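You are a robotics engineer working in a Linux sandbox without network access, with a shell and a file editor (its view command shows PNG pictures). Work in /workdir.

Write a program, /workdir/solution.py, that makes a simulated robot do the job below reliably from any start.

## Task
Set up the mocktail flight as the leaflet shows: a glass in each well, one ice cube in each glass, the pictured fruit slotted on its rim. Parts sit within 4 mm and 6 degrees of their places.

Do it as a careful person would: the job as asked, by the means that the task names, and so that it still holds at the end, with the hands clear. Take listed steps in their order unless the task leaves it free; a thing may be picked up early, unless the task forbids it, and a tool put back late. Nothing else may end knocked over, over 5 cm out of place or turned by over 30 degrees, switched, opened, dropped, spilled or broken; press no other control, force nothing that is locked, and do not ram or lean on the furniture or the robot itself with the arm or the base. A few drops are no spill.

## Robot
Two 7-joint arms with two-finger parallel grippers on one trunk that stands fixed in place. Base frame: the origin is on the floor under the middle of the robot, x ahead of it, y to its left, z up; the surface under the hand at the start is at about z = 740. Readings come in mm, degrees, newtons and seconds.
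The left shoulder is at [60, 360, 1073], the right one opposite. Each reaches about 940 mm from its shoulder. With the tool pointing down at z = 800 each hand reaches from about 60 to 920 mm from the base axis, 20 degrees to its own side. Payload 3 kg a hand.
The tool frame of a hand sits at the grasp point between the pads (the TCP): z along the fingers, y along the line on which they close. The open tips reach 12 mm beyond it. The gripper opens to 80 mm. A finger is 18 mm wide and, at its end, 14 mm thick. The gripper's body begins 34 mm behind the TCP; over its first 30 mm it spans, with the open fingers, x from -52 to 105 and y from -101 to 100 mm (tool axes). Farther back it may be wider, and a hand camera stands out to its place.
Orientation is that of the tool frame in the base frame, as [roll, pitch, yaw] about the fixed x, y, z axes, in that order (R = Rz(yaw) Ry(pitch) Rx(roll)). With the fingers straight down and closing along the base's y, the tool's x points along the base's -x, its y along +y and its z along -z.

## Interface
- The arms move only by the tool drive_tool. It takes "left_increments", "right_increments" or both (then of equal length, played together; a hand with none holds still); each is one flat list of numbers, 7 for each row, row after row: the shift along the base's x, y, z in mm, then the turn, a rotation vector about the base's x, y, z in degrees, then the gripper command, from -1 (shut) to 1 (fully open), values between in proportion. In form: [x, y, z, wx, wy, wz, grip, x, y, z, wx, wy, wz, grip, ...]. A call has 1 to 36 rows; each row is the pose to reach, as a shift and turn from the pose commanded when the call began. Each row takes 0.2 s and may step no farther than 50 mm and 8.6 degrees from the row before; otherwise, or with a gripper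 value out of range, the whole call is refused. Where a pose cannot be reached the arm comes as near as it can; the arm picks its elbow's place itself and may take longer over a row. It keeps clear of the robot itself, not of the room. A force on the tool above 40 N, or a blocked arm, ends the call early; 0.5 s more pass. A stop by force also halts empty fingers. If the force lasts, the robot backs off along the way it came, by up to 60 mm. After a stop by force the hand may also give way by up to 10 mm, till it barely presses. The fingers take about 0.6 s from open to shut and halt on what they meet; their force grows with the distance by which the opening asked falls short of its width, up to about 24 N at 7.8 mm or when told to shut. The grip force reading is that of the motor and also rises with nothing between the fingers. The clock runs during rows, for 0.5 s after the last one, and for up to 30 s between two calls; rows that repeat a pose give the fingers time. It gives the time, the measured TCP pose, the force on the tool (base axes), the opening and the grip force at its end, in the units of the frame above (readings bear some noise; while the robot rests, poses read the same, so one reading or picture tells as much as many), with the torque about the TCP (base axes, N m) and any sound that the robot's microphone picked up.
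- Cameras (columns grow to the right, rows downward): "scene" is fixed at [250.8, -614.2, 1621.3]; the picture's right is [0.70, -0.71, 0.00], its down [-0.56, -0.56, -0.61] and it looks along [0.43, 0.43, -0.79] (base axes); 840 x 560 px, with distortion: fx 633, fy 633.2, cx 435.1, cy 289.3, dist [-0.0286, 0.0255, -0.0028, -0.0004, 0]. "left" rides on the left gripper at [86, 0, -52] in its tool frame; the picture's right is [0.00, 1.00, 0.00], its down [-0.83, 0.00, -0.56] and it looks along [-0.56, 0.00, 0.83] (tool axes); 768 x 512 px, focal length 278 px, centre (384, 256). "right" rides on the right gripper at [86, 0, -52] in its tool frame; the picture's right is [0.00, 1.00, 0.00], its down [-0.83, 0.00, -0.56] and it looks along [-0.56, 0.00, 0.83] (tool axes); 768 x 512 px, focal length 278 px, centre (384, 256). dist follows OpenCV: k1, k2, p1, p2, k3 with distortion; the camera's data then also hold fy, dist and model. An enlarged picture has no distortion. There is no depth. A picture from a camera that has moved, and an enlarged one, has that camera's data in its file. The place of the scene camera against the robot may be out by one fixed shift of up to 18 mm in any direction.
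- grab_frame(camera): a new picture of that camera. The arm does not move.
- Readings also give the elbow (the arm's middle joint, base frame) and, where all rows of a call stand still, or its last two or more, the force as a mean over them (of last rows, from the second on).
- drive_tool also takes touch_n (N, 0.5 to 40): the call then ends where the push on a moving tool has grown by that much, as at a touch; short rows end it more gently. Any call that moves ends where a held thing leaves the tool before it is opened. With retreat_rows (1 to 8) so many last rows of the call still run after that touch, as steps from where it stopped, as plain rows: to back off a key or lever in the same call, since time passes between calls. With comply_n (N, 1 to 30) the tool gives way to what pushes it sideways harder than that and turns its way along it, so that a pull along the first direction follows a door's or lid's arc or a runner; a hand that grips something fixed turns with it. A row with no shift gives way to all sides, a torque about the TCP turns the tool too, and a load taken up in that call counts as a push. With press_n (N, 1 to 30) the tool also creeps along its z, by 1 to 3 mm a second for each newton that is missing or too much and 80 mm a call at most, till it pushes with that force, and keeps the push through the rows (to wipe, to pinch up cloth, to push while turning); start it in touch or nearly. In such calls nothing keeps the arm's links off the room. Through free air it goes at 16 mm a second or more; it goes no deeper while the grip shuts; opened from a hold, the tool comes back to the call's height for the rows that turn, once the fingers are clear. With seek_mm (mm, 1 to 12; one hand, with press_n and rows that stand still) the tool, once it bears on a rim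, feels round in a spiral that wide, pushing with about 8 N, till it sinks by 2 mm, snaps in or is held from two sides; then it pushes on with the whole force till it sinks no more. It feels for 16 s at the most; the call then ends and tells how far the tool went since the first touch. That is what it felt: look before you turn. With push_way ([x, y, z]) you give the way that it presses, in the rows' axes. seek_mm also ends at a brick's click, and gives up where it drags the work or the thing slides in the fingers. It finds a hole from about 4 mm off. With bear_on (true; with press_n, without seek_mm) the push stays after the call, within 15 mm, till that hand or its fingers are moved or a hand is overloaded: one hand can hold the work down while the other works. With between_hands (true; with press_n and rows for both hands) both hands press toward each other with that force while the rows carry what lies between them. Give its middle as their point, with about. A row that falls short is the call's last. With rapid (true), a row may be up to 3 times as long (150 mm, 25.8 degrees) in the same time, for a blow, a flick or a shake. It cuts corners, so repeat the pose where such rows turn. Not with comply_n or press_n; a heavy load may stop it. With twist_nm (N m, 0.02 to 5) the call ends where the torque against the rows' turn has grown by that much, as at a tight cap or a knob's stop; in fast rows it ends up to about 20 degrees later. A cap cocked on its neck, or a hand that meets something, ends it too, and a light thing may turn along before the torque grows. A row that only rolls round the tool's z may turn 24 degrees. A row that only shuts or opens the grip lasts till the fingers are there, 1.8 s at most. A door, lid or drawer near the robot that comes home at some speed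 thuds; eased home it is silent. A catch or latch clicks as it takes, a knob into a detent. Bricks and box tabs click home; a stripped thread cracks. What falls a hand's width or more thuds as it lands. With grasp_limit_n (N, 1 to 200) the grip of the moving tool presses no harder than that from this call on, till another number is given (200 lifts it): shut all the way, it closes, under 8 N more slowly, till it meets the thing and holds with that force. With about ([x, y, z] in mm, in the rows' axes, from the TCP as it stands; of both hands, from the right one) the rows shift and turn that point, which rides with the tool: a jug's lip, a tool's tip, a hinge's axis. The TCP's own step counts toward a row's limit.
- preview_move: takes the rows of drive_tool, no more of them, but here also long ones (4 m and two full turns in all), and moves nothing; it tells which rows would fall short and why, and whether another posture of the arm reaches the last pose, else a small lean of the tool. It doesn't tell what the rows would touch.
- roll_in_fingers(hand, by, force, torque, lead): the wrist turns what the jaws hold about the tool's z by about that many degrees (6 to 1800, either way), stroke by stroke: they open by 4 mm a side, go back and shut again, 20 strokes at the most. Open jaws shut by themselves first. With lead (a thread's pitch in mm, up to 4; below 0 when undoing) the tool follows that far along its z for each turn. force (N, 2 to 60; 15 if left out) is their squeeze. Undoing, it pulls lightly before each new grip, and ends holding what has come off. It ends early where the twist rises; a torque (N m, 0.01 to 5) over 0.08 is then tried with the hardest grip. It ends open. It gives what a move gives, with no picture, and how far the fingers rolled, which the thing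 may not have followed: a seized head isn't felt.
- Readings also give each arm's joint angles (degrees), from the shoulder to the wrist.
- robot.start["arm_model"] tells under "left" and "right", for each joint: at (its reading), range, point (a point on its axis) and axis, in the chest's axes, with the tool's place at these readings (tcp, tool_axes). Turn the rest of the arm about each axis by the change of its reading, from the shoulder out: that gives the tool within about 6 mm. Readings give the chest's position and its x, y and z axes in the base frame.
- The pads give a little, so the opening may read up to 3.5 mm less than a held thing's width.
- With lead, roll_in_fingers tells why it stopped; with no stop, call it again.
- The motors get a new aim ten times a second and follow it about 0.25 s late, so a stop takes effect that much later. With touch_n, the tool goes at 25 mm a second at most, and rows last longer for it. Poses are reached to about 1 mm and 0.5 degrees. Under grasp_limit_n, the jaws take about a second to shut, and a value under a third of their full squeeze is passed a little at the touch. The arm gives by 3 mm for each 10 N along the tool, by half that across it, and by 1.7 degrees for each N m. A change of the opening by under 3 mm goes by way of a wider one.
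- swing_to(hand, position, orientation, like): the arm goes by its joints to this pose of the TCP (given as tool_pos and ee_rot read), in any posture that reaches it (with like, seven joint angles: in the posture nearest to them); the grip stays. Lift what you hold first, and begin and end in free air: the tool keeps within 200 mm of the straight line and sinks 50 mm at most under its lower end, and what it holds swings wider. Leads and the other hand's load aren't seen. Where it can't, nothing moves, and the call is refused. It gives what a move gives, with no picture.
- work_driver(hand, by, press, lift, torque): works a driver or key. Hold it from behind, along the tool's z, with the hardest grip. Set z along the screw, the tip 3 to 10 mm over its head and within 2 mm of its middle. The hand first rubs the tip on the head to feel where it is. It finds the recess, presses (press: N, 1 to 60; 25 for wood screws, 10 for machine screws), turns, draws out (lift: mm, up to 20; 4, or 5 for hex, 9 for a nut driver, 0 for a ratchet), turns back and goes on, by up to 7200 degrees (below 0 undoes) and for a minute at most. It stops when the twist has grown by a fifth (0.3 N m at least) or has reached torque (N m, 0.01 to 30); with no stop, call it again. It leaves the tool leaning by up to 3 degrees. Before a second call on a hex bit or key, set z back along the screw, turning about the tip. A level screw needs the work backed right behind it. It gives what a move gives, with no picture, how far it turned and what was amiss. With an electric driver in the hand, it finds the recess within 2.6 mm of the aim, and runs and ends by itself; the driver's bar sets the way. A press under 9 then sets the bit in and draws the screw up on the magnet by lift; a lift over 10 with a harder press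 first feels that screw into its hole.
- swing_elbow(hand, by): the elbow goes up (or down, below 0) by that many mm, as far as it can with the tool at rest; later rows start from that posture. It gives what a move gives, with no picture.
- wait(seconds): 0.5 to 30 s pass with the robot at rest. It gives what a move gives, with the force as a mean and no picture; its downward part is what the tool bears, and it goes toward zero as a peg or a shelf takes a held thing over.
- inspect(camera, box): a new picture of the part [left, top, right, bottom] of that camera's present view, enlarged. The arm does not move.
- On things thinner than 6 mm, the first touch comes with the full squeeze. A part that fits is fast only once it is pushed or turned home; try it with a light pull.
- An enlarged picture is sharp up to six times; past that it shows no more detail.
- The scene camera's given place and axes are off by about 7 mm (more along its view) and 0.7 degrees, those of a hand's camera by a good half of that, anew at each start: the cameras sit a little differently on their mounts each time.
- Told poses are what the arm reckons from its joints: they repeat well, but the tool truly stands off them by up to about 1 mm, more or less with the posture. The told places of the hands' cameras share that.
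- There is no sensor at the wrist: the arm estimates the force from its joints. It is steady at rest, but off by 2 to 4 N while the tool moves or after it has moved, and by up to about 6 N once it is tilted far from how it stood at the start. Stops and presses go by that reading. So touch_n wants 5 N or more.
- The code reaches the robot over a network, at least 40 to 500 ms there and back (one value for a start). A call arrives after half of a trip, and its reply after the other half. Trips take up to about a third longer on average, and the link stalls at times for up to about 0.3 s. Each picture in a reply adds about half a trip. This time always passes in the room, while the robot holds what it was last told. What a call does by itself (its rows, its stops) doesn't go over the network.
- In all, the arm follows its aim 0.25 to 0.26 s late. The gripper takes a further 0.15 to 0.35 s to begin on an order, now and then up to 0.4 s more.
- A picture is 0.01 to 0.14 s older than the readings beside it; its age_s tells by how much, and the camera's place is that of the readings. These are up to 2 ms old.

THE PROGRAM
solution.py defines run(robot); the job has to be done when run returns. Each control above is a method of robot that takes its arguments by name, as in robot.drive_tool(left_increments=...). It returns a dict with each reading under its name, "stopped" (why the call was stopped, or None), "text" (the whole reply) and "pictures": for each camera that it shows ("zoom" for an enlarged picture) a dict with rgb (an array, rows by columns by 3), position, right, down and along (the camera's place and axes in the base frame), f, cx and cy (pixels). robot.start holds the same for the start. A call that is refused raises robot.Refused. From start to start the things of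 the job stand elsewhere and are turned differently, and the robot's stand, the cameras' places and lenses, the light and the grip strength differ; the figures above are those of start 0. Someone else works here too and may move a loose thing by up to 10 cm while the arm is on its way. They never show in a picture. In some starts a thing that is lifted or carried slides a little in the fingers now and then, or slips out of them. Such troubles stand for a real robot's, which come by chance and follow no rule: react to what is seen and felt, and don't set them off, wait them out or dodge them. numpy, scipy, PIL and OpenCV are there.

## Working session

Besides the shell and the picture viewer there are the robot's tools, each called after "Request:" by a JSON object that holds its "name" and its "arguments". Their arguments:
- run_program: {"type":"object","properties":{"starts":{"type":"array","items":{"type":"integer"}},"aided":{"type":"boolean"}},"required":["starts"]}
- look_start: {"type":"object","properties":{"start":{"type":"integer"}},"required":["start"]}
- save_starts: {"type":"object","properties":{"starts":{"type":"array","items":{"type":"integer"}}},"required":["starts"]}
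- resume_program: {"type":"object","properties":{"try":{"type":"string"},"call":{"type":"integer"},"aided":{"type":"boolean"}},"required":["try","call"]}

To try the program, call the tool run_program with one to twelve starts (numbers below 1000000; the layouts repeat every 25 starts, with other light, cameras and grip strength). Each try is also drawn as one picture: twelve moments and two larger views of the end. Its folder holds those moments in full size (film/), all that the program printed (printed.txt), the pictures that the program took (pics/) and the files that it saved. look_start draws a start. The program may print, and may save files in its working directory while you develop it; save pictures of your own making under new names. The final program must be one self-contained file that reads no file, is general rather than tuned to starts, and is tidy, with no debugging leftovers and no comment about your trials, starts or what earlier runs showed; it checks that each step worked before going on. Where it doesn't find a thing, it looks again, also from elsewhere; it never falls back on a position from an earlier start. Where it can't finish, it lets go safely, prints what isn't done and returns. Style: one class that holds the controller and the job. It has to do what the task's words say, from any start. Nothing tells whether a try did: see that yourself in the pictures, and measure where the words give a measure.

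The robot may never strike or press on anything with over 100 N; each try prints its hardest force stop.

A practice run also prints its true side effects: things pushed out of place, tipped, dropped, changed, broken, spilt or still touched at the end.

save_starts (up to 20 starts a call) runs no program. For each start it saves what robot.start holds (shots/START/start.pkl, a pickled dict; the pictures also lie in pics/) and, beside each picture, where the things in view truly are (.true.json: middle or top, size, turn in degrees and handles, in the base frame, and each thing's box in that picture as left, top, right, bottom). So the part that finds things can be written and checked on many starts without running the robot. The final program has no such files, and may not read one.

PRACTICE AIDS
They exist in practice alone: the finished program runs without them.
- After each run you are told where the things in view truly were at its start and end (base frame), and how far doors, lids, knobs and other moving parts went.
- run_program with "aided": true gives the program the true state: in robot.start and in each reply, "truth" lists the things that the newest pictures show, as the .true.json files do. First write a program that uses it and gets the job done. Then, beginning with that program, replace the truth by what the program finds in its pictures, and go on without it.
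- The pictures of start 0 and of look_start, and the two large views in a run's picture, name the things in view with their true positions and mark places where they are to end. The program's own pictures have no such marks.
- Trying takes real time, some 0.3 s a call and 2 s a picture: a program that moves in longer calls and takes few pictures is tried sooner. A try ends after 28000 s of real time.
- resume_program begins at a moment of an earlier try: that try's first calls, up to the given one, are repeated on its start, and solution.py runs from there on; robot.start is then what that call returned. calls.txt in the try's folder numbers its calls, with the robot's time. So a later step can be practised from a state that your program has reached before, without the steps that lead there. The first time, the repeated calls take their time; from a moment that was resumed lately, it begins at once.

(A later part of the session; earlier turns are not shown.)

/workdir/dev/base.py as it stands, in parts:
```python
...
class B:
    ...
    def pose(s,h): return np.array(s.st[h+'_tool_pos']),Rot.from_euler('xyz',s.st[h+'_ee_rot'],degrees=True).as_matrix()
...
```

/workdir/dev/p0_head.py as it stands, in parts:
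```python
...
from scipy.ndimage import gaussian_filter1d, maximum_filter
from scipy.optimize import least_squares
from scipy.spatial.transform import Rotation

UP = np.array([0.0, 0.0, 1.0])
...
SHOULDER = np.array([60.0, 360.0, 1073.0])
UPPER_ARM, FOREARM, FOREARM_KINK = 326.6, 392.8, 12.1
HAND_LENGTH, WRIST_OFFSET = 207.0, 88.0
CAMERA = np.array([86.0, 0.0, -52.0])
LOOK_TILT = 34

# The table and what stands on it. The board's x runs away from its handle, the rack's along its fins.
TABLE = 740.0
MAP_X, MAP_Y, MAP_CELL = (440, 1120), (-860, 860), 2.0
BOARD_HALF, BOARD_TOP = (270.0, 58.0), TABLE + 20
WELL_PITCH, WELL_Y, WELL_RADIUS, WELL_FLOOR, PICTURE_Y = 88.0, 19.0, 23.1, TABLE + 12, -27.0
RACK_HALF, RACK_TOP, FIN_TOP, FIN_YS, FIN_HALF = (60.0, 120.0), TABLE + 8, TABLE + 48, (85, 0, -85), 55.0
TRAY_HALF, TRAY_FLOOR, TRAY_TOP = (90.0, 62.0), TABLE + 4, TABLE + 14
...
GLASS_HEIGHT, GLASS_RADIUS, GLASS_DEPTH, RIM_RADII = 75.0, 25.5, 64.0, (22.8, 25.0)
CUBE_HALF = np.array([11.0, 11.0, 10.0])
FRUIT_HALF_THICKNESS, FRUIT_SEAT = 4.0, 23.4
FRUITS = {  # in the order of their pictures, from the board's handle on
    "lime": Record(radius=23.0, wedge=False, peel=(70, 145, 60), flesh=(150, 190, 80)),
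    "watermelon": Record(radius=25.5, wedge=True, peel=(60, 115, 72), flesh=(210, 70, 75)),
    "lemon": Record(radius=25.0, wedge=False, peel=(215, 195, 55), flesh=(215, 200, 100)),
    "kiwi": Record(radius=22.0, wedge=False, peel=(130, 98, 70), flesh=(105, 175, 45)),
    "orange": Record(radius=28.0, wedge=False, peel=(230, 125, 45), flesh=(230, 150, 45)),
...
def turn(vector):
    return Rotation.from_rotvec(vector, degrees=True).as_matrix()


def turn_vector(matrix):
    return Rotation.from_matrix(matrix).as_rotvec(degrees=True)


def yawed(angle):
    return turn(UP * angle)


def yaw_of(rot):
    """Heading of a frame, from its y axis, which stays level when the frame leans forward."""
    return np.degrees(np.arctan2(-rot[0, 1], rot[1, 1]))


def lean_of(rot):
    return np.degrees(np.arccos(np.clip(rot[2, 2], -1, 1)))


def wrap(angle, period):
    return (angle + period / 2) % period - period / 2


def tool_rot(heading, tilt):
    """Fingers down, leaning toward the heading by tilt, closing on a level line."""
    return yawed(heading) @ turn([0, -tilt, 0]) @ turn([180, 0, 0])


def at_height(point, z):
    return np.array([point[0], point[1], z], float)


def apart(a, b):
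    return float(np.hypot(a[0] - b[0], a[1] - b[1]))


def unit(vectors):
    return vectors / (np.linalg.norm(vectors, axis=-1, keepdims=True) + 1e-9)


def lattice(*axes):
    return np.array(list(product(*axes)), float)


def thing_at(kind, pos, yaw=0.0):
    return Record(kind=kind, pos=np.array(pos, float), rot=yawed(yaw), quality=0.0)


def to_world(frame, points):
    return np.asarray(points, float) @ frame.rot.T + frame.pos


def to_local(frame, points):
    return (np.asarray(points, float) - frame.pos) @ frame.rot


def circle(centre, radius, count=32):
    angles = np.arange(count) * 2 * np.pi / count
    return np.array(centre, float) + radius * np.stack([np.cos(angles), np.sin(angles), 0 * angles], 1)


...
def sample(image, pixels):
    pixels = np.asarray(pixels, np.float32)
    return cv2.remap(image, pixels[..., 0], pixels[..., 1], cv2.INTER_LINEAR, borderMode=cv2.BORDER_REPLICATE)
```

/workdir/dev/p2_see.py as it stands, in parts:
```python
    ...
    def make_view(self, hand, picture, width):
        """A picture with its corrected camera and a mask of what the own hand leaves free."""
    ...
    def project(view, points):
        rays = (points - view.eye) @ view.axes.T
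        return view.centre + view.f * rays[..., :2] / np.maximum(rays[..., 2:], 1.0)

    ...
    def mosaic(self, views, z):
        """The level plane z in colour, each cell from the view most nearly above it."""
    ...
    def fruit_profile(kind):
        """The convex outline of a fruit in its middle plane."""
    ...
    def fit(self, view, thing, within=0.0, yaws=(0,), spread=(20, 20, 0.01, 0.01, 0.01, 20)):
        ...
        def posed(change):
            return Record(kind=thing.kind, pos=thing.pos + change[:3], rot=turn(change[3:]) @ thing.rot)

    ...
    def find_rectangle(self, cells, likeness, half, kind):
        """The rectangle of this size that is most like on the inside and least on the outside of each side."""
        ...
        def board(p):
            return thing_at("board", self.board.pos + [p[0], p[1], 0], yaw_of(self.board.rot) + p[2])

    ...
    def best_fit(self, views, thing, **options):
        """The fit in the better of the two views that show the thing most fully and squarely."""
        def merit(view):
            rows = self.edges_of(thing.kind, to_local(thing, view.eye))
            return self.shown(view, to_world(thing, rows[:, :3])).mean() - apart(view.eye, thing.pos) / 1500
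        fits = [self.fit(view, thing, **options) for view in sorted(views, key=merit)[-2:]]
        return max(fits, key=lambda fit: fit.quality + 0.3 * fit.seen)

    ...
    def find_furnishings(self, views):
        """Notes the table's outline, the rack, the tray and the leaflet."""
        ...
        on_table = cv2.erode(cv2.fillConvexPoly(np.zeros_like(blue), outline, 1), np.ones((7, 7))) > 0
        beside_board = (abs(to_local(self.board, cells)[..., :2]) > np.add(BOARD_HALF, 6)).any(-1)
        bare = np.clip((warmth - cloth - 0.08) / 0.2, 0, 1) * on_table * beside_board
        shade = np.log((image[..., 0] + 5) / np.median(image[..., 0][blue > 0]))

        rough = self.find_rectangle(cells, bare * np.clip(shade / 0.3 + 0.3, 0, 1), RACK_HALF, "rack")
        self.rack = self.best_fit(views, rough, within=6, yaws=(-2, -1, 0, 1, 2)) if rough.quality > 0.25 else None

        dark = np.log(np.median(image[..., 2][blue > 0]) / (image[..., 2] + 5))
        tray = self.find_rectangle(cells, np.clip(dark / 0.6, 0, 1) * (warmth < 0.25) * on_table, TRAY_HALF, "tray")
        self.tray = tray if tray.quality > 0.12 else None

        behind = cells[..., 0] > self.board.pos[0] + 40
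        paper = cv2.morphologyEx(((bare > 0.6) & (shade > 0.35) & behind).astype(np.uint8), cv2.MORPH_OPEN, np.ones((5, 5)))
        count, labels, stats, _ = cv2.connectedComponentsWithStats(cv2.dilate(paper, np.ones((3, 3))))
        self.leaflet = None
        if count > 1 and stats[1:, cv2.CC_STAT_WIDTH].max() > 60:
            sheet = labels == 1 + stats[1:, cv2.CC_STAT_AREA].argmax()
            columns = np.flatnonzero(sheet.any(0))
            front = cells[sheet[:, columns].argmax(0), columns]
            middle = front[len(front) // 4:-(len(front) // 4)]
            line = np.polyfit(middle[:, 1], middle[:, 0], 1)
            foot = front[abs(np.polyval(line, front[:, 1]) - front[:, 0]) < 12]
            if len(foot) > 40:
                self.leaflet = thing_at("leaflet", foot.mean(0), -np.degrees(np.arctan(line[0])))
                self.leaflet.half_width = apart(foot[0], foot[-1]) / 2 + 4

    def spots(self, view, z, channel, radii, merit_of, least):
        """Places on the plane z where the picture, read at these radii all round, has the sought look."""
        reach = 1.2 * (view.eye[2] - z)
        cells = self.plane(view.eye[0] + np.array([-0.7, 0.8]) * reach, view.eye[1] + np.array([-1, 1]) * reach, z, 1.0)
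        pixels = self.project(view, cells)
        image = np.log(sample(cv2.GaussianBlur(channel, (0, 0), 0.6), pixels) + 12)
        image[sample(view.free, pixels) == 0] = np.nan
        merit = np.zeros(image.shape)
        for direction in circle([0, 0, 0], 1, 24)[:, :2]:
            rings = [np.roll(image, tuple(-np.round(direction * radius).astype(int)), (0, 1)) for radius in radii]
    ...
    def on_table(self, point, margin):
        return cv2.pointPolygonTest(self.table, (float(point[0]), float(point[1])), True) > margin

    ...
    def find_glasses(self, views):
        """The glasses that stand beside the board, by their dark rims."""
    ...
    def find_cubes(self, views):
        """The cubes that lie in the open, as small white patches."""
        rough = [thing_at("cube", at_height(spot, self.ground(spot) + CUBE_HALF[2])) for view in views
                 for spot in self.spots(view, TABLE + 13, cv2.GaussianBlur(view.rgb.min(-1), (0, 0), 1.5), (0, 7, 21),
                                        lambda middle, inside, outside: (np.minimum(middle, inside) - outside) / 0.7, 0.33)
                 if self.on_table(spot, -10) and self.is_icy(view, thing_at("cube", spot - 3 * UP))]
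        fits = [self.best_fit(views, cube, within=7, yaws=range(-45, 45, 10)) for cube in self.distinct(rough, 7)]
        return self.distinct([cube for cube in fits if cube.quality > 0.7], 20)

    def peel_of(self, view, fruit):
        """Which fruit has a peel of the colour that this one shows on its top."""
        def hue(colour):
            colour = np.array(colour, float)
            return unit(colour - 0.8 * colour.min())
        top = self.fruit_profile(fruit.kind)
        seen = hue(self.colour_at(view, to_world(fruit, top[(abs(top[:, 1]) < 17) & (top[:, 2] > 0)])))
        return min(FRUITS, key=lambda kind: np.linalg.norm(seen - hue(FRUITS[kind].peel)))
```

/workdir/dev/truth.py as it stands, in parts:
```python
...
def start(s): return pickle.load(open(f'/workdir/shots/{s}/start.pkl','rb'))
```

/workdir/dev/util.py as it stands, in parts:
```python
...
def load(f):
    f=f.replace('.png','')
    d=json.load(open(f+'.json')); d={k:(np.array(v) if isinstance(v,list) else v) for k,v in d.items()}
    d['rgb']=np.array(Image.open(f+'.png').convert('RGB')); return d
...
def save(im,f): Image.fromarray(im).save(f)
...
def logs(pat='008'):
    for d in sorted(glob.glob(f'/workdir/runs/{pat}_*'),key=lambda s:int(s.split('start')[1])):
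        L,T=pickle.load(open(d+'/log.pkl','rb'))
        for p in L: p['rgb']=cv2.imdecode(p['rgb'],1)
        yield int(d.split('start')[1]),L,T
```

```bash
cd /workdir && cat dev/e2.py dev/e3.py dev/e4.py; cut -c1-260 runs/007*/printed.txt | head -30; python3 -c "
import pickle; s=pickle.load(open('shots/1/start.pkl','rb')); print(s.keys()); print([(j['range']) for j in s['arm_model']['right']['joints']] if 'joints' in s['arm_model']['right'] else s['arm_model']['right'])"
```

```text
def run(robot):
    b=B(robot); h='right'
    b.swing(h,[620,-200,950],ori(0,37),[15,20,0,120,0,10,-180])
    y=np.radians(82); a=np.array([np.cos(y),np.sin(y),0]); n=np.array([-np.sin(y),np.cos(y),0])
    well=lambda i,z,da=0: np.array([838,-40,z])+(37.5-220+88*i+da)*a+20*n
    up=lambda p,d: np.array(p,float)+[0,0,d]
    def pick(p,R,w,f):
        b.move(h,[p[0],p[1],900],R,w); b.move(h,up(p,35),R,hold=1); b.pic(h); b.move(h,p,R,step=10); b.move(h,p,R)
        b.move(h,w=0,hold=5,grasp_limit_n=f,tag='grip'); b.pic(h); b.move(h,up(p,40),R,step=8);  b.move(h,[p[0],p[1],900],R); b.zoom(h,b.pose(h)[0],130)
    for g,i in (([621,5,811],1),([674,108,811],0)):
        pick(g,ori(25,37),70,10); b.show('glass')
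        R=ori(5,37)
        b.move(h,up(g,110)); b.move(h,well(i,921),R); b.move(h,well(i,838),R); b.move(h,well(i,836),R);b.zoom(h,well(i,800),130)
        b.move(h,well(i,810),R,touch_n=6,tag='down'); b.show('glass')
        b.move(h,w=66,hold=3); b.move(h,well(i,900),R); b.pic(h); b.show('glass,board')
    for c,yaw,i in (([544,-202,758],21,1),([642,-416,762],4,0)):
        pick(c,ori(yaw,37),40,6); b.show('cube')
        R=ori(-8,37)
        b.move(h,well(i,900),R); b.move(h,well(i,846),R); b.move(h,well(i,843),R); b.zoom(h,well(i,820),130)
        b.move(h,w=32,hold=3);  b.move(h,well(i,900,0)+[-40,0,0],R); b.zoom(h,well(i,800),100); b.show('cube')
    for c,w,dz,i in (([616,-119,804],51,2,1),([688,-123,791],46,10,0)):
        pick(c,ori(-4,37),w+14,5); b.show('lime,water')
        R=ori(-8,37); z=c[2]-788+825
        b.move(h,well(i,900,24),R); b.move(h,well(i,z+38,24),R); b.move(h,well(i,z+35,24),R); b.zoom(h,well(i,840,24),130); b.show('lime,water')
        b.move(h,well(i,z+dz,24),R,touch_n=6,tag='down');b.zoom(h,well(i,825,24),130); b.show('lime,water')
        b.move(h,w=w+6,hold=3);  b.move(h,well(i,900,24),R,step=10); b.zoom(h,well(i,820),130); b.show('lime,water,glass,board')
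def run(robot):
    b=B(robot); h='right'
    b.swing(h,[620,-200,950],ori(0,37),[15,20,0,120,0,10,-180])
    b.swing('left',[700,330,950],ori(0,37),[15,20,0,120,0,10,-180])
    for d in ([230,200,-120],[250,200,-120],[260,200,-120],[280,200,-120],[-80,0,-190]):
        r=robot.preview_move(right_increments=[0,0,10,0,0,0,1]+d+[0,0,0,1]); print(d,{k:v for k,v in r.items() if k!='truth'})
    y=np.radians(82); a=np.array([np.cos(y),np.sin(y),0]); n=np.array([-np.sin(y),np.cos(y),0])
    well=lambda i,z,da=0: np.array([838,-40,z])+(37.5-220+88*i+da)*a+20*n
    h='left'
    # underside profile on the far rim edge of the glass at 663,301 (edge x=688.5, z=815)
    for dx in (40,55,70,90,110):
        b.move(h,[688.5+dx,301,850],ori(0,37),w=80)
        b.move(h,[688.5+dx,301,760],touch_n=6,tag=f'probe {dx}')
        b.move(h,[688.5+dx,301,850],ori(0,37))
    b.move(h,[740,100,900],ori(0,37))
    b.move('right',[700,-180,900],ori(0,37)); b.pic('right'); b.pic('scene')
    b.move('right',[640,-150,880],ori(75,85)); b.pic('right'); b.zoom('right',[700,100,960],160)
    b.move('right',[700,-180,900],ori(0,37))
    b.move(h,[700,330,950])
    h='right'; R=ori(-8,25)
    b.move(h,well(0,850),R,w=0); b.move(h,well(0,770),R,touch_n=6); b.move(h,well(0,770,-80),R,step=5,tag='drag'); b.move(h,well(0,770,-74),R,step=5); b.move(h,well(0,900,-74),R); b.show('board')
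def run(robot):
    b=B(robot); log=[]
    b.rep=lambda *a:None
    T=robot.start['truth']; bd=[t for t in T if 'board' in t['name']][0]
    def pic(h,tag,box=None):
        p=dict(b.pic(h,box)); p['hand']=h; p['pose']=b.pose(h); p['tag']=tag; p['rgb']=cv2.imencode('.png',p['rgb'])[1]; log.append(p)
    for h,s in (('right',-1),('left',1)):
        b.swing(h,[590,460*s,980],ori(0,34),[-10,10,0,140,0,0,-180])
    for h,s in (('right',-1),('left',1)):
        pic(h,'A')
        for tag,p in (('B',[600,170*s,980]),('D',[760,120*s,980])):
            b.move(h,p,ori(0,34),step=45,hold=1); pic(h,tag)
        pic(h,'F',[192,256,576,512])
        x=bd['centre'][0]
        b.move(h,[x-50,120*s,900],ori(-35*s,34),hold=1); pic(h,'R1')
        b.move(h,[x-75,120*s,900],ori(30*s,25),hold=1); pic(h,'R2')
        b.move(h,[770,420*s,980],ori(0,34),step=45,hold=1); pic(h,'C')
    pickle.dump((log,T),open('log.pkl','wb'))
swing 4.6 right [620.0, -199.5, 950.2] [180.0, -36.7, 0.0] F [1.2, 0.8, -0.4] w 80.0 0.0 q [68.5, 16.8, -54.2, 140.8, -17.9, -6.3, -141.9] None []
swing 9.6 left [700.7, 329.7, 950.0] [-180.0, -36.8, 0.0] F [0.8, -0.3, -0.8] w 80.0 0.1 q [9.1, 18.2, -7.3, 130.5, -5.9, -5.4, -171.0] None []
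[230, 200, -120] {'stopped': None, 'text': 'every row is in reach', 'every row is in reach': '', 'pictures': {}}
[250, 200, -120] {'stopped': None, 'text': 'every row is in reach', 'every row is in reach': '', 'pictures': {}}
[260, 200, -120] {'stopped': None, 'text': 'every row is in reach', 'every row is in reach': '', 'pictures': {}}
[280, 200, -120] {'stopped': None, 'text': 'right hand would fall short: row 2 (row 2: the arm is stretched; short by 18.0 mm and 0.0 degrees; no clear posture reaches the last pose from here)', 'right hand would fall short': 'row 2 (row 2: the arm is stretche
[-80, 0, -190] {'stopped': None, 'text': 'every row is in reach', 'every row is in reach': '', 'pictures': {}}
 12.2 left [727.2, 300.4, 849.5] [179.9, -37.3, 0.1] F [0.0, 1.6, 1.1] w 80.0 0.0 q [14.8, 35.7, -10.7, 121.8, -5.3, -14.2, -166.2] None []
probe 40 15.5 left [728.7, 301.1, 796.2] [179.8, -37.3, 0.3] F [-0.9, 1.2, 1.1] w 80.0 0.0 q [14.5, 43.8, -10.7, 118.2, -5.9, -18.7, -164.3] stopped in row 3 (left hand): the force on the tool changed by as much as was asked; the commanded pose now lies on the
 16.6 left [728.0, 301.8, 850.2] [-179.7, -36.8, 0.0] F [-2.5, 0.8, -0.1] w 80.0 0.0 q [15.4, 35.7, -11.8, 121.5, -7.7, -13.3, -163.9] None []
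 17.5 left [744.3, 300.2, 850.1] [179.9, -37.2, -0.4] F [-0.9, 0.8, 0.6] w 80.0 0.1 q [13.0, 37.3, -9.8, 118.0, -9.0, -12.1, -163.7] None []
probe 55 20.5 left [743.5, 300.8, 805.7] [179.9, -37.1, -0.3] F [-2.5, -2.3, 1.0] w 80.0 0.1 q [13.5, 43.7, -10.5, 115.5, -9.5, -15.9, -162.2] stopped in row 3 (left hand): the force on the tool changed by as much as was asked; the commanded pose now lies on t
 21.6 left [742.6, 301.5, 849.4] [179.9, -36.9, -0.2] F [0.0, 0.2, -1.4] w 80.0 0.0 q [13.1, 37.2, -10.4, 118.2, -11.3, -11.9, -161.6] None []
 22.5 left [759.7, 301.7, 850.8] [179.9, -36.9, 0.3] F [-0.2, 1.1, -1.3] w 80.0 0.1 q [12.3, 38.8, -9.7, 114.5, -11.4, -9.8, -161.1] None []
probe 70 25.6 left [758.4, 301.1, 800.1] [179.9, -36.9, 0.3] F [-1.2, 1.1, 1.3] w 80.0 0.0 q [13.3, 45.9, -10.9, 111.7, -11.7, -14.1, -159.3] stopped in row 3 (left hand): the force on the tool changed by as much as was asked; the commanded pose now lies on th
 26.8 left [758.1, 300.9, 850.2] [-180.0, -37.1, 0.2] F [-1.3, 0.1, -1.5] w 80.0 0.1 q [12.8, 38.7, -10.6, 114.8, -13.7, -10.4, -158.8] None []
 27.8 left [779.3, 300.5, 850.2] [-180.0, -37.1, -0.3] F [-1.1, 2.2, 0.8] w 80.0 0.1 q [10.1, 41.0, -8.1, 109.8, -14.8, -7.7, -159.2] None []
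probe 90 32.2 left [778.6, 300.4, 760.1] [-180.0, -37.1, -0.3] F [0.4, 0.3, 1.8] w 80.0 0.1 q [12.0, 53.9, -10.6, 103.6, -14.7, -14.4, -156.3] None []
 33.7 left [778.0, 301.7, 850.3] [-179.9, -37.0, 0.1] F [0.1, -1.1, 0.9] w 80.0 0.0 q [10.4, 40.9, -9.0, 109.8, -18.3, -7.6, -155.4] None []
 34.7 left [798.7, 300.9, 849.9] [-179.9, -36.9, 0.1] F [-2.6, 0.5, 0.3] w 80.0 0.1 q [8.4, 43.2, -6.9, 104.7, -18.7, -4.8, -155.7] None []
probe 110 39.0 left [799.0, 301.2, 759.4] [-179.9, -37.0, 0.1] F [-1.2, 0.9, -0.3] w 80.0 0.0 q [10.6, 56.0, -10.1, 98.1, -18.7, -11.2, -152.6] None []
 40.5 left [797.6, 301.1, 850.9] [-179.8, -37.1, -0.4] F [-0.8, -0.7, -0.4] w 80.0 0.1 q [7.7, 43.0, -6.7, 104.8, -22.7, -5.1, -152.7] None []
 42.8 left [740.8, 100.0, 899.7] [-180.0, -37.1, 0.2] F [0.9, 1.6, -0.5] w 80.0 0.1 q [43.9, 37.8, -25.9, 108.6, -16.9, 3.0, -135.5] None []
 44.5 right [700.0, -180.3, 899.4] [179.8, -36.9, -0.2] F [1.0, 1.5, -0.2] w 80.0 0.0 q [43.0, 30.5, -29.8, 123.6, -17.2, -5.9, -140.8] None []
 51.2 right [643.1, -151.5, 882.5] [-166.8, -82.4, 57.7] F [0.2, 3.2, -0.1] w 80.0 0.0 q [-48.8, 95.7, 69.3, 87.1, -165.1, -32.6, -115.9] None ['the right forearm leant on something, up to 11 N']
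 55.8 right [700.5, -180.4, 899.5] [179.9, -37.0, 0.2] F [0.1, 1.6, -0.1] w 80.0 0.0 q [-50.5, 65.4, 75.1, 116.4, -113.1, 53.2, -100.2] None ['the right forearm leant on something, up to 6 N']
 58.1 left [700.1, 329.6, 950.3] [-180.0, -37.1, 0.1] F [0.4, -0.7, -0.7] w 80.0 0.1 q [4.8, 18.3, -6.4, 129.3, -27.5, -5.2, -152.4] None []
 60.6 right [792.9, -217.2, 850.5] [-179.9, -24.8, -8.2] F [1.5, 0.7, -0.8] w 0.0 18.2 q [-39.2, 75.7, 71.1, 91.1, -99.0, 58.9, -114.5] None []
 64.6 right [792.3, -216.8, 770.5] [-179.9, -24.8, -8.2] F [0.4, 0.2, -0.2] w 0.0 19.2 q [-35.8, 81.2, 64.9, 86.9, -104.1, 53.6, -112.2] None []
drag 68.7 right [781.9, -295.1, 770.5] [-179.8, -25.3, -7.9] F [-0.4, 5.9, 0.1] w 0.0 18.8 q [-45.6, 79.3, 64.0, 92.9, -104.8, 49.9, -115.7] None []
dict_keys(['stopped', 'text', 'time_s', 'left_tool_pos', 'left_ee_rot', 'left_contact_force', 'left_wrist_torque', 'left_grip_width', 'left_grip_force', 'left_joint angles', 'left_elbow', 'right_tool_pos', 'right_ee_rot', 'right_contact_force', 'right_wrist_torque', 'right_grip_width', 'right_grip_force', 'right_joint angles', 'right_elbow', 'chest position', 'chest axes', 'pictures', 'arm_model'])
{'at': [5.33, 0.23, 4.85, 121.91, -0.04, 57.83, 10.21], 'range': [[-164.0, 164.0], [-99.0, 99.0], [-164.0, 164.0], [6.0, 174.0], [-164.0, 164.0], [-33.0, 179.0], [-209.0, 119.0]], 'point': [[60.0, -360.0, 0.0], [60.0, -360.0, 0.0], [61.3, -359.9, 316.0], [142.5, -345.3, 315.7], [505.7, -280.0, 181.2], [505.7, -280.0, 181.2], [592.4, -264.5, 74.3]], 'axis': [[0.0, 0.0, 1.0], [-0.0928, 0.9957, 0.0], [0.004, 0.0004, 1.0], [-0.1767, 0.9843, 0.0003], [0.8334, 0.1498, -0.532], [-0.177, 0.9842, -0.0002], [0.0006, -0.0001, -1.0]], 'slides': [False, False, False, False, False, False, False], 'tcp': [592.4, -264.5, -25.7], 'tool_axes':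 [[-1.0, 0.0003, -0.0006], [0.0003, 1.0, -0.0001], [0.0006, -0.0001, -1.0]]}
```

```bash
cd /workdir && cat > dev/p1_move.py <<'E'

class FlightBuilder:
    """The controller of the two arms, and the job. A step that doesn't work out raises RuntimeError."""

    def __init__(self, robot):
        self.robot, self.state = robot, robot.start
        self.aim = {hand: self.tool(hand) for hand in SIDE}
        self.opening = {hand: 80.0 for hand in SIDE}
        self.held = {hand: None for hand in SIDE}  # in the tool's frame
        self.mount = {hand: self.mount_of(hand, robot.start["pictures"][hand]) for hand in SIDE}
        self.camera_fix = {hand: np.zeros(6) for hand in SIDE}
        self.body = self.body_points()
        self.board = self.rack = self.tray = self.leaflet = self.table = None
        self.loose = []  # parts that wait
        self.placed = set()  # kind and well of the parts that are in their places

    # ---------------------------------------------------------------- moving

    def tool(self, hand):
        return Record(pos=np.array(self.state[hand + "_tool_pos"], float),
                      rot=Rotation.from_euler("xyz", self.state[hand + "_ee_rot"], degrees=True).as_matrix())

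    def mount_of(self, hand, picture):
        tool = self.tool(hand)
        axes = np.array([picture["right"], picture["down"], picture["along"]], float)
        return Record(pos=to_local(tool, picture["position"]), rot=tool.rot.T @ axes.T, f=picture["f"],
                      size=np.array(np.shape(picture["rgb"])[1::-1], float))

    @staticmethod
    def winding(hand, rot):
        """The heading, counted so that the wrist can go from any value to any other."""
        return 70 * SIDE[hand] + wrap(yaw_of(rot) + 180 - 70 * SIDE[hand], 360)

    def line(self, hand, start, end, step):
        """One pose for each row on the straight way between two poses."""
        swing = self.winding(hand, end.rot) - self.winding(hand, start.rot)
        rest = turn_vector(yawed(-swing) @ end.rot @ start.rot.T)
        count = 1 + int(max(np.linalg.norm(end.pos - start.pos) / step, np.hypot(swing, np.linalg.norm(rest)) / 4.8))
        return [Record(pos=start.pos + share * (end.pos - start.pos),
                       rot=yawed(share * swing) @ turn(share * rest) @ start.rot)
                for share in np.arange(1, count + 1) / count]

    def drive(self, paths, **options):
        """Plays each hand's poses, and tells whether it got to their end."""
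        for first in range(0, max(map(len, paths.values())), 36):
            rows = {}
            for hand, path in paths.items():
                aim, part = self.aim[hand], path[first:first + 36]
                grip = self.opening[hand] / 40 - 1
                rows[hand + "_increments"] = [float(value) for pose in part for value in
                                              (*(pose.pos - aim.pos), *turn_vector(pose.rot @ aim.rot.T), grip)]
                self.aim[hand] = part[-1]
            self.state = self.robot.drive_tool(**rows, **options)
            arrived = not self.state["stopped"]
            for hand in paths:
                aim, tool = self.aim[hand], self.tool(hand)
                shift, twist = tool.pos - aim.pos, turn_vector(tool.rot @ aim.rot.T)
                arrived &= np.linalg.norm(shift) < 6 and np.linalg.norm(twist) < 4
                self.aim[hand] = Record(pos=aim.pos + 0.3 * shift, rot=turn(0.3 * twist) @ aim.rot) if arrived else tool
            if not arrived:
                return False
        return True

    def try_move(self, hand, pos, rot=None, step=30, **options):
        end = Record(pos=np.array(pos, float), rot=self.aim[hand].rot if rot is None else rot)
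        return self.drive({hand: self.line(hand, self.aim[hand], end, step)}, **options)

    def move(self, hand, pos, rot=None, step=30, **options):
        if not self.try_move(hand, pos, rot, step, **options):
            raise RuntimeError(f"the {hand} hand did not get there ({self.state['stopped'] or 'out of reach'})")

    def travel(self, hand, pos, rot):
        """Goes up clear of everything, across, and down to the pose."""
        start, height = self.aim[hand], self.cruise(hand)
        stops = [start, Record(pos=at_height(start.pos, max(height, start.pos[2])), rot=start.rot),
                 Record(pos=at_height(pos, max(height, pos[2])), rot=rot), Record(pos=np.array(pos, float), rot=rot)]
        steps = (18, 30 if self.held[hand] else 45, 22)
        path = [pose for a, b, step in zip(stops, stops[1:], steps) for pose in (*self.line(hand, a, b, step), b)]
        if not self.drive({hand: path}):
            raise RuntimeError(f"the {hand} hand did not get there ({self.state['stopped'] or 'out of reach'})")

    def cruise(self, hand):
        """The height at which the tool and its load pass over all that stands on the table."""
        top = WELL_FLOOR + GLASS_HEIGHT + (25 if any(kind in FRUITS for kind, _ in self.placed) else 0)
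        held = self.held[hand]
        hang = -(to_world(held, self.corners(held.kind)) @ self.aim[hand].rot[2]).min() if held else 0
        return top + max(hang, 15) + 14

    def set_opening(self, hand, opening, rows=2, **options):
        self.opening[hand] = min(opening, 80.0)
        self.drive({hand: [self.aim[hand]] * rows}, **options)
        return self.state[hand + "_grip_width"]

    @staticmethod
    def station(hand, x, y):
        return np.array([x, y * SIDE[hand], TABLE + 240])

    def swing_home(self, hand):
        """Takes the arm by its joints to its working posture: elbow up, camera on top."""
        angles = Rotation.from_matrix(tool_rot(0, LOOK_TILT)).as_euler("xyz", degrees=True)
        self.state = self.robot.swing_to(hand=hand, position=self.station(hand, *STATIONS[0]).tolist(),
                                         orientation=angles.tolist(), like=[-10, 10, 0, 140, 0, 0, -180])
        self.aim[hand] = self.tool(hand)

    def park(self, hand):
        home = self.station(hand, *STATIONS[0])
        if np.linalg.norm(self.aim[hand].pos - home) > 10:
            self.travel(hand, home, tool_rot(0, LOOK_TILT))

    def make_way_for(self, hand):
        self.park("left" if hand == "right" else "right")

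E
cat > dev/p3_plan.py <<'E'
    # ---------------------------------------------------------------- planning

    @staticmethod
    def body_points():
        """Points on the hand behind its fingers, in the tool's frame."""
        blocks = (((-19, 19), (-102, 102), (-48, -34), 7), ((-23, 23), (-102, 102), (-100, -55), 9),
                  ((-52, -31), (-18, 18), (-82, -47), 6), ((20, 64), (-24, 24), (-95, -55), 10),
                  ((64, 110), (-24, 24), (-95, -38), 8), ((-45, 45), (-45, 45), (-207, -105), 15))
        points = []
        for *spans, spacing in blocks:
            block = lattice(*(np.linspace(a, b, round((b - a) / spacing) + 1) for a, b in spans))
            points.append(block[((block == block.min(0)) | (block == block.max(0))).any(1)])
        return np.vstack(points)

    @staticmethod
    def finger_points(opening):
        x, out, z, side = lattice((-9, -3, 3, 9), (0, 0.33, 0.67, 1), np.arange(12, -31, -6), (-1, 1)).T
        y = opening / 2 + 15 * out + np.interp(z, (-30, -6), (13, 0))
        return np.stack([x, side * y, z], 1)

    def well(self, index, z=WELL_FLOOR, along=0.0):
        return at_height(to_world(self.board, [WELL_PITCH * (index - 2.5) + along, WELL_Y, 0]), z)

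    def place_for(self, kind, index):
        """The part as the leaflet shows it at this well."""
        rim = WELL_FLOOR + GLASS_HEIGHT
        z = rim - GLASS_DEPTH + CUBE_HALF[2] if kind == "cube" else rim
        place = thing_at(kind, self.well(index, z, FRUIT_SEAT * (kind in FRUITS)), wrap(yaw_of(self.board.rot) + 90, 180))
        place.well = index
        return place

    def block_of(self, part):
        if part.kind == "glass" and lean_of(part.rot) < 15:
            return [*part.pos[:2], 0, 0, 0, GLASS_RADIUS + 0.5, part.pos[2]]
        level = thing_at(part.kind, part.pos, yaw_of(part.rot))
        corners = to_local(level, to_world(part, self.corners(part.kind)))
        low, high = corners.min(0), corners.max(0)
        return self.block_on(level, (low + high)[:2] / 2, (high - low)[:2] / 2, part.pos[2] + high[2])

    @staticmethod
    def block_on(frame, middle, half, top):
        return [*to_world(frame, [*middle, 0])[:2], yaw_of(frame.rot), *half, 0, top]

    def board_blocks(self):
        return [self.block_on(self.board, (0, 0), BOARD_HALF, BOARD_TOP),
                self.block_on(self.board, (-BOARD_HALF[0] - HANDLE_HALF[0], 0), HANDLE_HALF, BOARD_TOP)]

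    def furnishing_blocks(self):
        """Upright blocks round all but the board and the parts: x, y, yaw, two half sizes, rounding and top."""
        blocks = [[800, side * (max(side * self.table[:, 1]) + 230), 0, 600, 200, 0, 1500] for side in (-1, 1)]
        if self.rack:
            blocks.append(self.block_on(self.rack, (0, 0), RACK_HALF, RACK_TOP))
            blocks += [self.block_on(self.rack, (0, y), (FIN_HALF, 2), FIN_TOP) for y in FIN_YS]
        if self.tray:
            x, y = TRAY_HALF
            blocks.append(self.block_on(self.tray, (0, 0), TRAY_HALF, TABLE))
            for side in (-1, 1):
                blocks += [self.block_on(self.tray, (side * (x - 3), 0), (5, y), TRAY_TOP),
                           self.block_on(self.tray, (0, side * (y - 3)), (x, 5), TRAY_TOP)]
        if self.leaflet:
            blocks += [self.block_on(self.leaflet, (back + 100, 0), (100, self.leaflet.half_width), TABLE + height)
                       for back, height in ((-4, 45), (22, 100), (54, 260))]
        return blocks

    def obstacles(self, but=None):
        parts = [part for part in self.loose if part is not but]
        parts += [self.place_for(*key) for key in self.placed if not (but and key == (but.kind, but.well))]
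        return np.array(self.furnishing_blocks() + self.board_blocks() + [self.block_of(part) for part in parts])

    @staticmethod
    def room_beside(points, blocks):
        """Level distance of each point from each block, below zero over it."""
        dx, dy = (points[:, None, k] - blocks[:, k] for k in (0, 1))
        cos, sin = np.cos(np.radians(blocks[:, 2])), np.sin(np.radians(blocks[:, 2]))
        a, b = abs(cos * dx + sin * dy) - blocks[:, 3], abs(cos * dy - sin * dx) - blocks[:, 4]
        return np.hypot(np.maximum(a, 0), np.maximum(b, 0)) + np.minimum(np.maximum(a, b), 0) - blocks[:, 5]

    def clearance(self, points, blocks):
        beside, above = self.room_beside(points, blocks), points[:, 2:] - blocks[:, 6]
        return np.hypot(np.maximum(beside, 0), np.maximum(above, 0)).min(initial=99)

    def strain(self, hand, pos, rot):
        """Zero for a pose that the arm takes with ease, rising toward its limits, and infinite beyond them."""
        arm = pos - SHOULDER * [1, SIDE[hand], 1]
        along = rot[:, 2]
        flange = arm - HAND_LENGTH * along
        wrist = flange - WRIST_OFFSET * unit(flange - flange @ along * along)
        span = np.linalg.norm(wrist)
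        at_wrist = np.arccos(np.clip((FOREARM ** 2 + span ** 2 - UPPER_ARM ** 2) / (2 * FOREARM * span), -1, 1))
        bend = np.degrees(np.arccos(wrist @ along / span) - at_wrist) - FOREARM_KINK
        outward = SIDE[hand] * (self.winding(hand, rot) - np.degrees(np.arctan2(arm[1], arm[0])))
        sideways = abs(along @ unit(np.cross(UP, arm)))
        shares = np.array([(span - 685) / 27, (-19 - bend) / 10, (-12 - outward) / 10,
                           (outward - 30) / 170, (sideways - 0.3) / 0.27])
        return np.inf if shares.max() > 1 else 2 * (np.maximum(shares, 0) ** 2).sum()

    @staticmethod
    def width_of(kind):
        return 2 * (GLASS_RADIUS if kind == "glass" else CUBE_HALF[0] if kind == "cube" else FRUITS[kind].radius)

    @staticmethod
    def grip_point(part):
        rise = -4 if part.kind == "glass" else 9 if part.kind == "cube" else 16 if FRUITS[part.kind].wedge else 3
        return part.pos + rise * UP

    def grips(self, part, blocks, picking):
        """For each hand and tilt that can hold the part where it is, the best heading and what it costs."""
        if part.kind == "glass":
            headings = [(heading, 0) for heading in range(-96, 97, 6)]
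        elif part.kind == "cube":
            slants = (0, -12, 12, -24, 24) if picking else (0,)
            headings = [(yaw_of(part.rot) + side + slant, slant) for side in range(0, 360, 90) for slant in slants]
        else:
            headings = [(wrap(yaw_of(part.rot), 180), 0)]
        pos = self.grip_point(part)
        if part.well is not None and part.kind != "glass":
            pos[2] = WELL_FLOOR + GLASS_HEIGHT + 17
            blocks = blocks[np.hypot(*(blocks[:, :2] - self.well(part.well)[:2]).T) > 1]
        blocks = blocks[self.room_beside(pos[None], blocks)[0] < 200]
        best = {}
        for heading, slant in headings:
            opening = self.width_of(part.kind) * (1 + abs(slant) / 70) + (14 if picking else 10)
            points = np.vstack([self.body, self.finger_points(opening)])
            for tilt in TILTS:
                rot = tool_rot(heading, tilt)
                strains = {hand: max(self.strain(hand, pos, rot), self.strain(hand, at_height(pos, TABLE + 175), rot))
                           for hand in SIDE}
                if min(strains.values()) == np.inf:
                    continue
                room = self.clearance(points @ rot.T + pos, blocks)
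                for hand in SIDE:
                    cost = strains[hand] + (max(0, 11 - room) / 4) ** 2 + abs(slant) / 8 + abs(tilt - 30) / 30
                    if room > 2.5 and cost < getattr(best.get((hand, tilt)), "cost", np.inf):
                        best[hand, tilt] = Record(hand=hand, tilt=tilt, heading=heading, opening=opening, cost=cost)
        return best

    @staticmethod
    def link(picks, puts):
        """The cheapest two grips, one to pick up and one to put down, that share hand and tilt."""
        legs = [Record(pick=picks[key], put=puts[key], cost=picks[key].cost + puts[key].cost) for key in picks if key in puts]
        return min(legs, key=lambda leg: leg.cost, default=Record(cost=np.inf))

    def resting_places(self, part, blocks):
        """Free places where the part can stand for a while: on the table, or for a fruit on the rack."""
        if part.kind in FRUITS:
            places = [thing_at(part.kind, at_height(to_world(self.rack, [x, y, 0]), FIN_TOP), yaw_of(self.rack.rot))
                      for x in (-36, 0, 36) for y in FIN_YS if self.rack]
            return [place for place in places if all(apart(place.pos, other.pos) > 25 for other in self.loose)]
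        spots = lattice(range(560, 821, 15), range(-330, 331, 15), (TABLE,))
        room = self.room_beside(spots, blocks).min(1) - self.width_of(part.kind) / 2
        merit = np.minimum(room, 55) - 0.25 * abs(spots[:, 1]) - 0.1 * abs(spots[:, 0] - 690)
        chosen = []
        for k in np.argsort(-merit):
            if room[k] > 16 and self.on_table(spots[k], 50) and all(apart(spots[k], spot) > 44 for spot in chosen):
                chosen.append(spots[k])
        return [thing_at(part.kind, spot - UP * self.corners(part.kind)[:, 2].min()) for spot in chosen[:14]]

    def plan(self, parts, goal):
        """The part that is best taken to the goal, and its way there as pairs of leg and place."""
        puts = self.grips(goal, self.obstacles(), picking=False)
        picks = [self.grips(part, self.obstacles(but=part), picking=True) for part in parts]
        legs = [self.link(grips, puts) for grips in picks]
        plans = [Record(part=part, way=[(leg, goal)], cost=leg.cost) for part, leg in zip(parts, legs)]
        blocks = self.obstacles(but=parts[0] if len(parts) == 1 else None)
        for tried, rest in enumerate(self.resting_places(goal, blocks)):
            if min(plan.cost for plan in plans) < RELAY_COST + tried:
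                break
            there = self.grips(rest, blocks, picking=False)
            onward = self.link(there, puts)
            for part, grips in zip(parts, picks):
                leg = self.link(grips, there)
                plans.append(Record(part=part, way=[(leg, rest), (onward, goal)], cost=leg.cost + onward.cost + RELAY_COST))
        best = min(plans, key=lambda plan: plan.cost)
        if best.cost == np.inf:
            raise RuntimeError("no hand has room and reach for it")
        return best

    def pull_needed(self):
        """How far the board has to come toward the robot for every well to be in easy reach."""
        def cost(pull):
            places = [self.place_for(kind, index) for index, kind in enumerate(FRUITS)]
            places += [self.place_for("cube", index) for index in range(6)]
            return max(min(self.strain(hand, at_height(place.pos, TABLE + 100) - [pull, 0, 0], tool_rot(yaw_of(place.rot), 38))
                           for hand in SIDE) for place in places)
        if cost(0) < 1.6:
            return 0
        return next((pull for pull in range(15, 91, 3) if cost(pull) < (1.0 if pull < 45 else np.inf)), 45)

E
python3 - <<'E'
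s=open('/workdir/dev/p0_head.py').read()
s=s.replace("from scipy.optimize import least_squares\n","")
s=s.replace('''CAMERA = np.array([86.0, 0.0, -52.0])
LOOK_TILT = 34
''','''LOOK_TILT, TILTS = 34, (0, 6, 12, 18, 24, 29, 34, 38, 42)
STATIONS = ((590, 460), (770, 420), (760, 120), (600, 170))  # the hands look from these, and wait at the first
RELAY_COST = 4.0  # of setting a part down on its way, against tight or strained grips
''')
s=s.replace("BOARD_HALF, BOARD_TOP = (270.0, 58.0), TABLE + 20","BOARD_HALF, HANDLE_HALF, BOARD_TOP = (270.0, 58.0), (37.5, 17.0), TABLE + 20")
s=s.replace("rot=yawed(yaw), quality=0.0)","rot=yawed(yaw), quality=0.0, well=None)")
open('/workdir/dev/p0_head.py','w').write(s)
s=open('/workdir/dev/p2_see.py').read()
a=s.index("        dark = np.log(np.median"); b=s.index("        behind = cells")
s=s[:a]+s[b:]
s=s.replace('''                self.leaflet.half_width = apart(foot[0], foot[-1]) / 2 + 4
''','''                self.leaflet.half_width = apart(foot[0], foot[-1]) / 2 + 4

        dark = np.log(np.median(image[..., 2][blue > 0]) / (image[..., 2] + 5))
        metal = np.maximum(np.clip(dark / 0.6, 0, 1) * on_table * beside_board, bare)
        if self.rack:
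            metal *= (abs(to_local(self.rack, cells)[..., :2]) > np.add(RACK_HALF, 6)).any(-1)
        if self.leaflet:
            metal *= to_local(self.leaflet, cells)[..., 0] < -10
        tray = self.find_rectangle(cells, metal, TRAY_HALF, "tray")
        self.tray = tray if tray.quality > 0.2 else None
''')
a=s.index("    def peel_of")
s=s[:a]+'''    def fruit_likeness(self, view, fruit, shifts):
        """How well the colours of peel and flesh suit this fruit, for each shift of it; not a number where hidden."""
        profile = self.fruit_profile(fruit.kind)
        top = profile[(abs(profile[:, 1]) < 17) & (profile[:, 2] > 0)]
        eye = unit(to_local(fruit, view.eye))
        face = [np.sign(eye[0]) * FRUIT_HALF_THICKNESS, 0, 0]
        patches = ((np.vstack([top + [x, 0, 0] for x in (-2, 2)]), FRUITS[fruit.kind].peel, eye[2] > 0.5),
                   (np.vstack([top * share + face for share in (0.3, 0.55)]), FRUITS[fruit.kind].flesh, abs(eye[0]) > 0.4))
        likeness = []
        for points, colour, faces_eye in patches:
            pixels = self.project(view, to_world(fruit, points) + shifts[:, None])
            match = self.colour_match(sample(view.rgb, pixels), colour).mean(1)
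            likeness.append(np.where(faces_eye & (sample(view.free, pixels) > 0).all(1), match, np.nan))
        return likeness

    @staticmethod
    def colour_match(rgb, colour):
        """Near one where the hue is that of the colour, with leeway in brightness and saturation."""
        seen, sought = (cv2.cvtColor(np.float32(c) / 255, cv2.COLOR_RGB2HSV) for c in (rgb, [[colour]]))
        off = seen - sought
        leeway = 25 if sought[0, 0, 0] > 70 else 13
        return np.exp(-(wrap(off[..., 0], 360) / leeway) ** 2 - (off[..., 1] / 0.3) ** 2 - (off[..., 2] / 0.45) ** 2)

    def find_fruits(self, views):
        """The fruit on the rack's fins, by their colours and outlines."""
        if not self.rack:
            return []
        shifts = np.outer(np.arange(-FIN_HALF, FIN_HALF + 1), self.rack.rot[:, 0])
        found = []
        for kind, y in product(FRUITS, FIN_YS):
            fruit = thing_at(kind, at_height(to_world(self.rack, [0, y, 0]), FIN_TOP), yaw_of(self.rack.rot))
            looks = np.array([self.fruit_likeness(view, fruit, shifts) for view in views if apart(view.eye, fruit.pos) < 330])
            merit = ((np.nansum(looks, 0) + 0.1) / (np.isfinite(looks).sum(0) + 0.3)).prod(0)
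            for peak in np.flatnonzero((merit > 0.1) & (merit == maximum_filter(merit, 15))):
                fit = self.best_fit(views, thing_at(kind, fruit.pos + shifts[peak], yaw_of(fruit.rot)), within=4)
                if fit.quality > 0.55:
                    found.append((merit[peak] * fit.quality ** 2, fit))
        fruits = []
        for _, fit in sorted(found, key=lambda pair: -pair[0]):
            if all(fit.kind != other.kind and apart(fit.pos, other.pos) > 14 for other in fruits):
                fruits.append(fit)
        self.dbg = found
        return fruits

'''
s=s.replace('''            return Record(kind=thing.kind, pos=thing.pos + change[:3], rot=turn(change[3:]) @ thing.rot)''','''            return Record(kind=thing.kind, pos=thing.pos + change[:3], rot=turn(change[3:]) @ thing.rot, well=None)''')
s=s.replace("if cube.quality > 0.7], 20)","if cube.quality > 0.87], 20)")
open('/workdir/dev/p2_see.py','w').write(s)
E
cat > dev/ld.py <<'E'
import sys,time; sys.path.insert(0,'dev')
from util import logs,pickle,save
import glob,os
exec(''.join(open(f).read() for f in sorted(glob.glob('dev/p[0-9]_*.py'))))
F=FlightBuilder
g,XS=pickle.load(open('tmp/ba.pkl','rb'))
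np.set_printoptions(suppress=True,precision=1,linewidth=200)
def scenes(which=None,cls=F):
  for s,L,T in logs():
    if which and s not in which: continue
    f=cls.__new__(cls); f.camera_fix={'left':XS[s][3:9],'right':XS[s][9:]}; f.mount={}; f.body=f.body_points(); f.placed=set()
    for p in L:
        if p['tag']=='D':
            o,R=p['pose']; f.mount[p['hand']]=Record(pos=R.T@(p['position']-o),rot=R.T@np.array([p['right'],p['down'],p['along']]).T)
    f.board=thing_at('board',[*XS[s][:2],760],XS[s][2])
    yield s,f,[f.make_view(p['hand'],p,80) for p in L if p['tag'] in 'ABCD'],T
E
cat > dev/tp.py <<'E'
exec(open('dev/ld.py').read())
for s,f,V,T in scenes([int(a) for a in sys.argv[1:]]):
    t0=time.process_time()
    f.find_furnishings(V)
    fr=f.find_fruits(V); f.loose=f.find_glasses(V)+f.find_cubes(V)+fr
    print(s,'tray',f.tray and (f.tray.pos[:2],round(yaw_of(f.tray.rot)),round(f.tray.quality,2)),len(f.loose),'t%.0f'%(time.process_time()-t0))
    print('   ',' '.join('%s%s%.2f'%(x.kind[:3],'=' if any(x is y for y in fr) and apart(to_local(f.rack,x.pos),dict(zip(FRUITS,((36,85),(-36,85),(36,-85),(-36,0),(-36,-85),(36,0))))[x.kind])<6 else '?',m) for m,x in sorted(f.dbg,key=lambda p:-p[0])))
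    pickle.dump({k:v for k,v in vars(f).items()},open(f'tmp/scene{s}.pkl','wb'))
E
export OMP_NUM_THREADS=1; (python3 dev/tp.py 2 3 4 5 6 7 > tmp/tp1.txt 2>&1 & python3 dev/tp.py 8 9 10 12 13 26 > tmp/tp2.txt 2>&1; wait); cat tmp/tp[12].txt
```

```text
2 tray (array([ 654., -362.]), 0, 0.35) 17 t19
    pin=0.57 lem=0.40 kiw=0.39 ora=0.32 lim=0.31 wat=0.20 pin?0.13
3 tray (array([ 716.4, -332.5]), 6, 0.39) 18 t15
    kiw=0.25 wat=0.24 pin=0.23 lem=0.19 ora=0.19 lim=0.18 lim?0.12 pin?0.10 kiw?0.10 pin?0.09 kiw?0.05
4 tray (array([ 669.4, -410.6]), -4, 0.53) 18 t16
    pin=0.35 kiw=0.25 lem=0.22 ora=0.21 lim=0.19 kiw?0.10 kiw?0.10 wat=0.09 pin?0.07 kiw?0.06 pin?0.05 kiw?0.04
5 tray (array([ 661.1, -415. ]), -2, 0.39) 18 t19
    pin=0.38 ora=0.28 kiw=0.27 lem=0.26 lim=0.23 wat=0.18 pin?0.04
6 tray (array([ 658.1, -426.2]), 14, 0.5) 18 t20
    pin=0.43 kiw=0.34 ora=0.31 lim=0.29 wat=0.29 lem=0.25
7 tray (array([890., 752.]), 0, 0.42) 17 t18
    pin=0.42 lem=0.29 kiw=0.20 lim=0.20 ora=0.17 kiw?0.13 pin?0.11 pin?0.10 pin?0.09 pin?0.08 lim?0.07
8 tray (array([ 652.7, -504.8]), -2, 0.36) 17 t20
    lim=0.40 wat=0.30 ora=0.30 lem=0.29 pin=0.21 kiw=0.21 wat?0.05 pin?0.05 wat?0.04 pin?0.04 kiw?0.04 wat?0.04 pin?0.04 wat?0.04 pin?0.04 lim?0.04 lem?0.04 lim?0.03 lim?0.03 lim?0.03
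9 tray (array([ 654., -408.]), 0, 0.48) 18 t16
    lim=0.32 pin=0.30 wat=0.27 ora=0.27 kiw=0.24 lem=0.22
10 tray (array([ 684., -306.]), -90, 0.37) 18 t15
    kiw=0.26 ora=0.21 lem=0.21 pin=0.21 lim=0.16 wat=0.14 lim?0.14 pin?0.12 pin?0.11 kiw?0.09 kiw?0.06 pin?0.05
12 tray (array([ 654., -504.]), 0, 0.3) 18 t20
    lem=0.42 ora=0.39 wat=0.33 lim=0.33 kiw=0.28 pin=0.25 kiw?0.09
13 tray (array([ 658., -398.]), 0, 0.45) 18 t19
    pin=0.38 lim=0.32 kiw=0.28 lem=0.26 wat=0.22 ora=0.21 kiw?0.09 pin?0.04
26 tray (array([ 654., -458.]), 0, 0.48) 18 t21
    lem=0.30 lim=0.28 ora=0.26 wat=0.25 kiw=0.22 pin=0.18 kiw?0.08 pin?0.07
```

```bash
cd /workdir && cat > tmp/v.py <<'E'
exec(open('dev/ld.py').read())
ims=[]
for s,f,V,T in scenes((7,10,2,8)):
    o=f.find_rectangle; M={}
    def fr(c,l,h,k): M[k]=l; return o(c,l,h,k)
    f.find_rectangle=fr; f.find_furnishings(V)
    c,im=f.mosaic(V,748); im=np.ascontiguousarray(im.astype(np.uint8))
    px=lambda p:(int((p[1]+860)/2),int((p[0]-440)/2))
    cv2.polylines(im,[np.array([px(p) for p in f.table])],True,(255,0,0))
    for x in pickle.load(open(f'tmp/scene{s}.pkl','rb'))['loose']:
        if x.kind=='cube': cv2.circle(im,px(x.pos),12,(0,255,0))
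    ims.append(np.hstack([im[::-1,::-1],np.dstack([M['tray'][::-1,::-1]*255]*3).astype(np.uint8)]))
    print(s,[t['centre'] for t in T if 'cube' in t['name']])
save(np.vstack(ims),'tmp/a.png')
E
python3 tmp/v.py
```

```text
2 [[859.0, -440.0, 750.0], [582.0, -488.0, 750.0], [690.0, -530.0, 750.0], [582.0, -398.0, 754.0], [528.0, -302.0, 750.0]]
7 [[816.0, -439.0, 750.0], [558.0, -479.0, 750.0], [631.0, -479.0, 750.0], [681.0, -395.0, 754.0], [772.0, -367.0, 750.0]]
8 [[540.0, -462.0, 750.0], [796.0, -414.0, 750.0], [679.0, -544.0, 754.0], [778.0, -502.0, 750.0], [523.0, -308.0, 750.0]]
10 [[667.0, 58.0, 750.0], [594.0, -106.0, 750.0], [820.0, -361.0, 750.0], [652.0, -432.0, 750.0], [583.0, -322.0, 750.0]]
```

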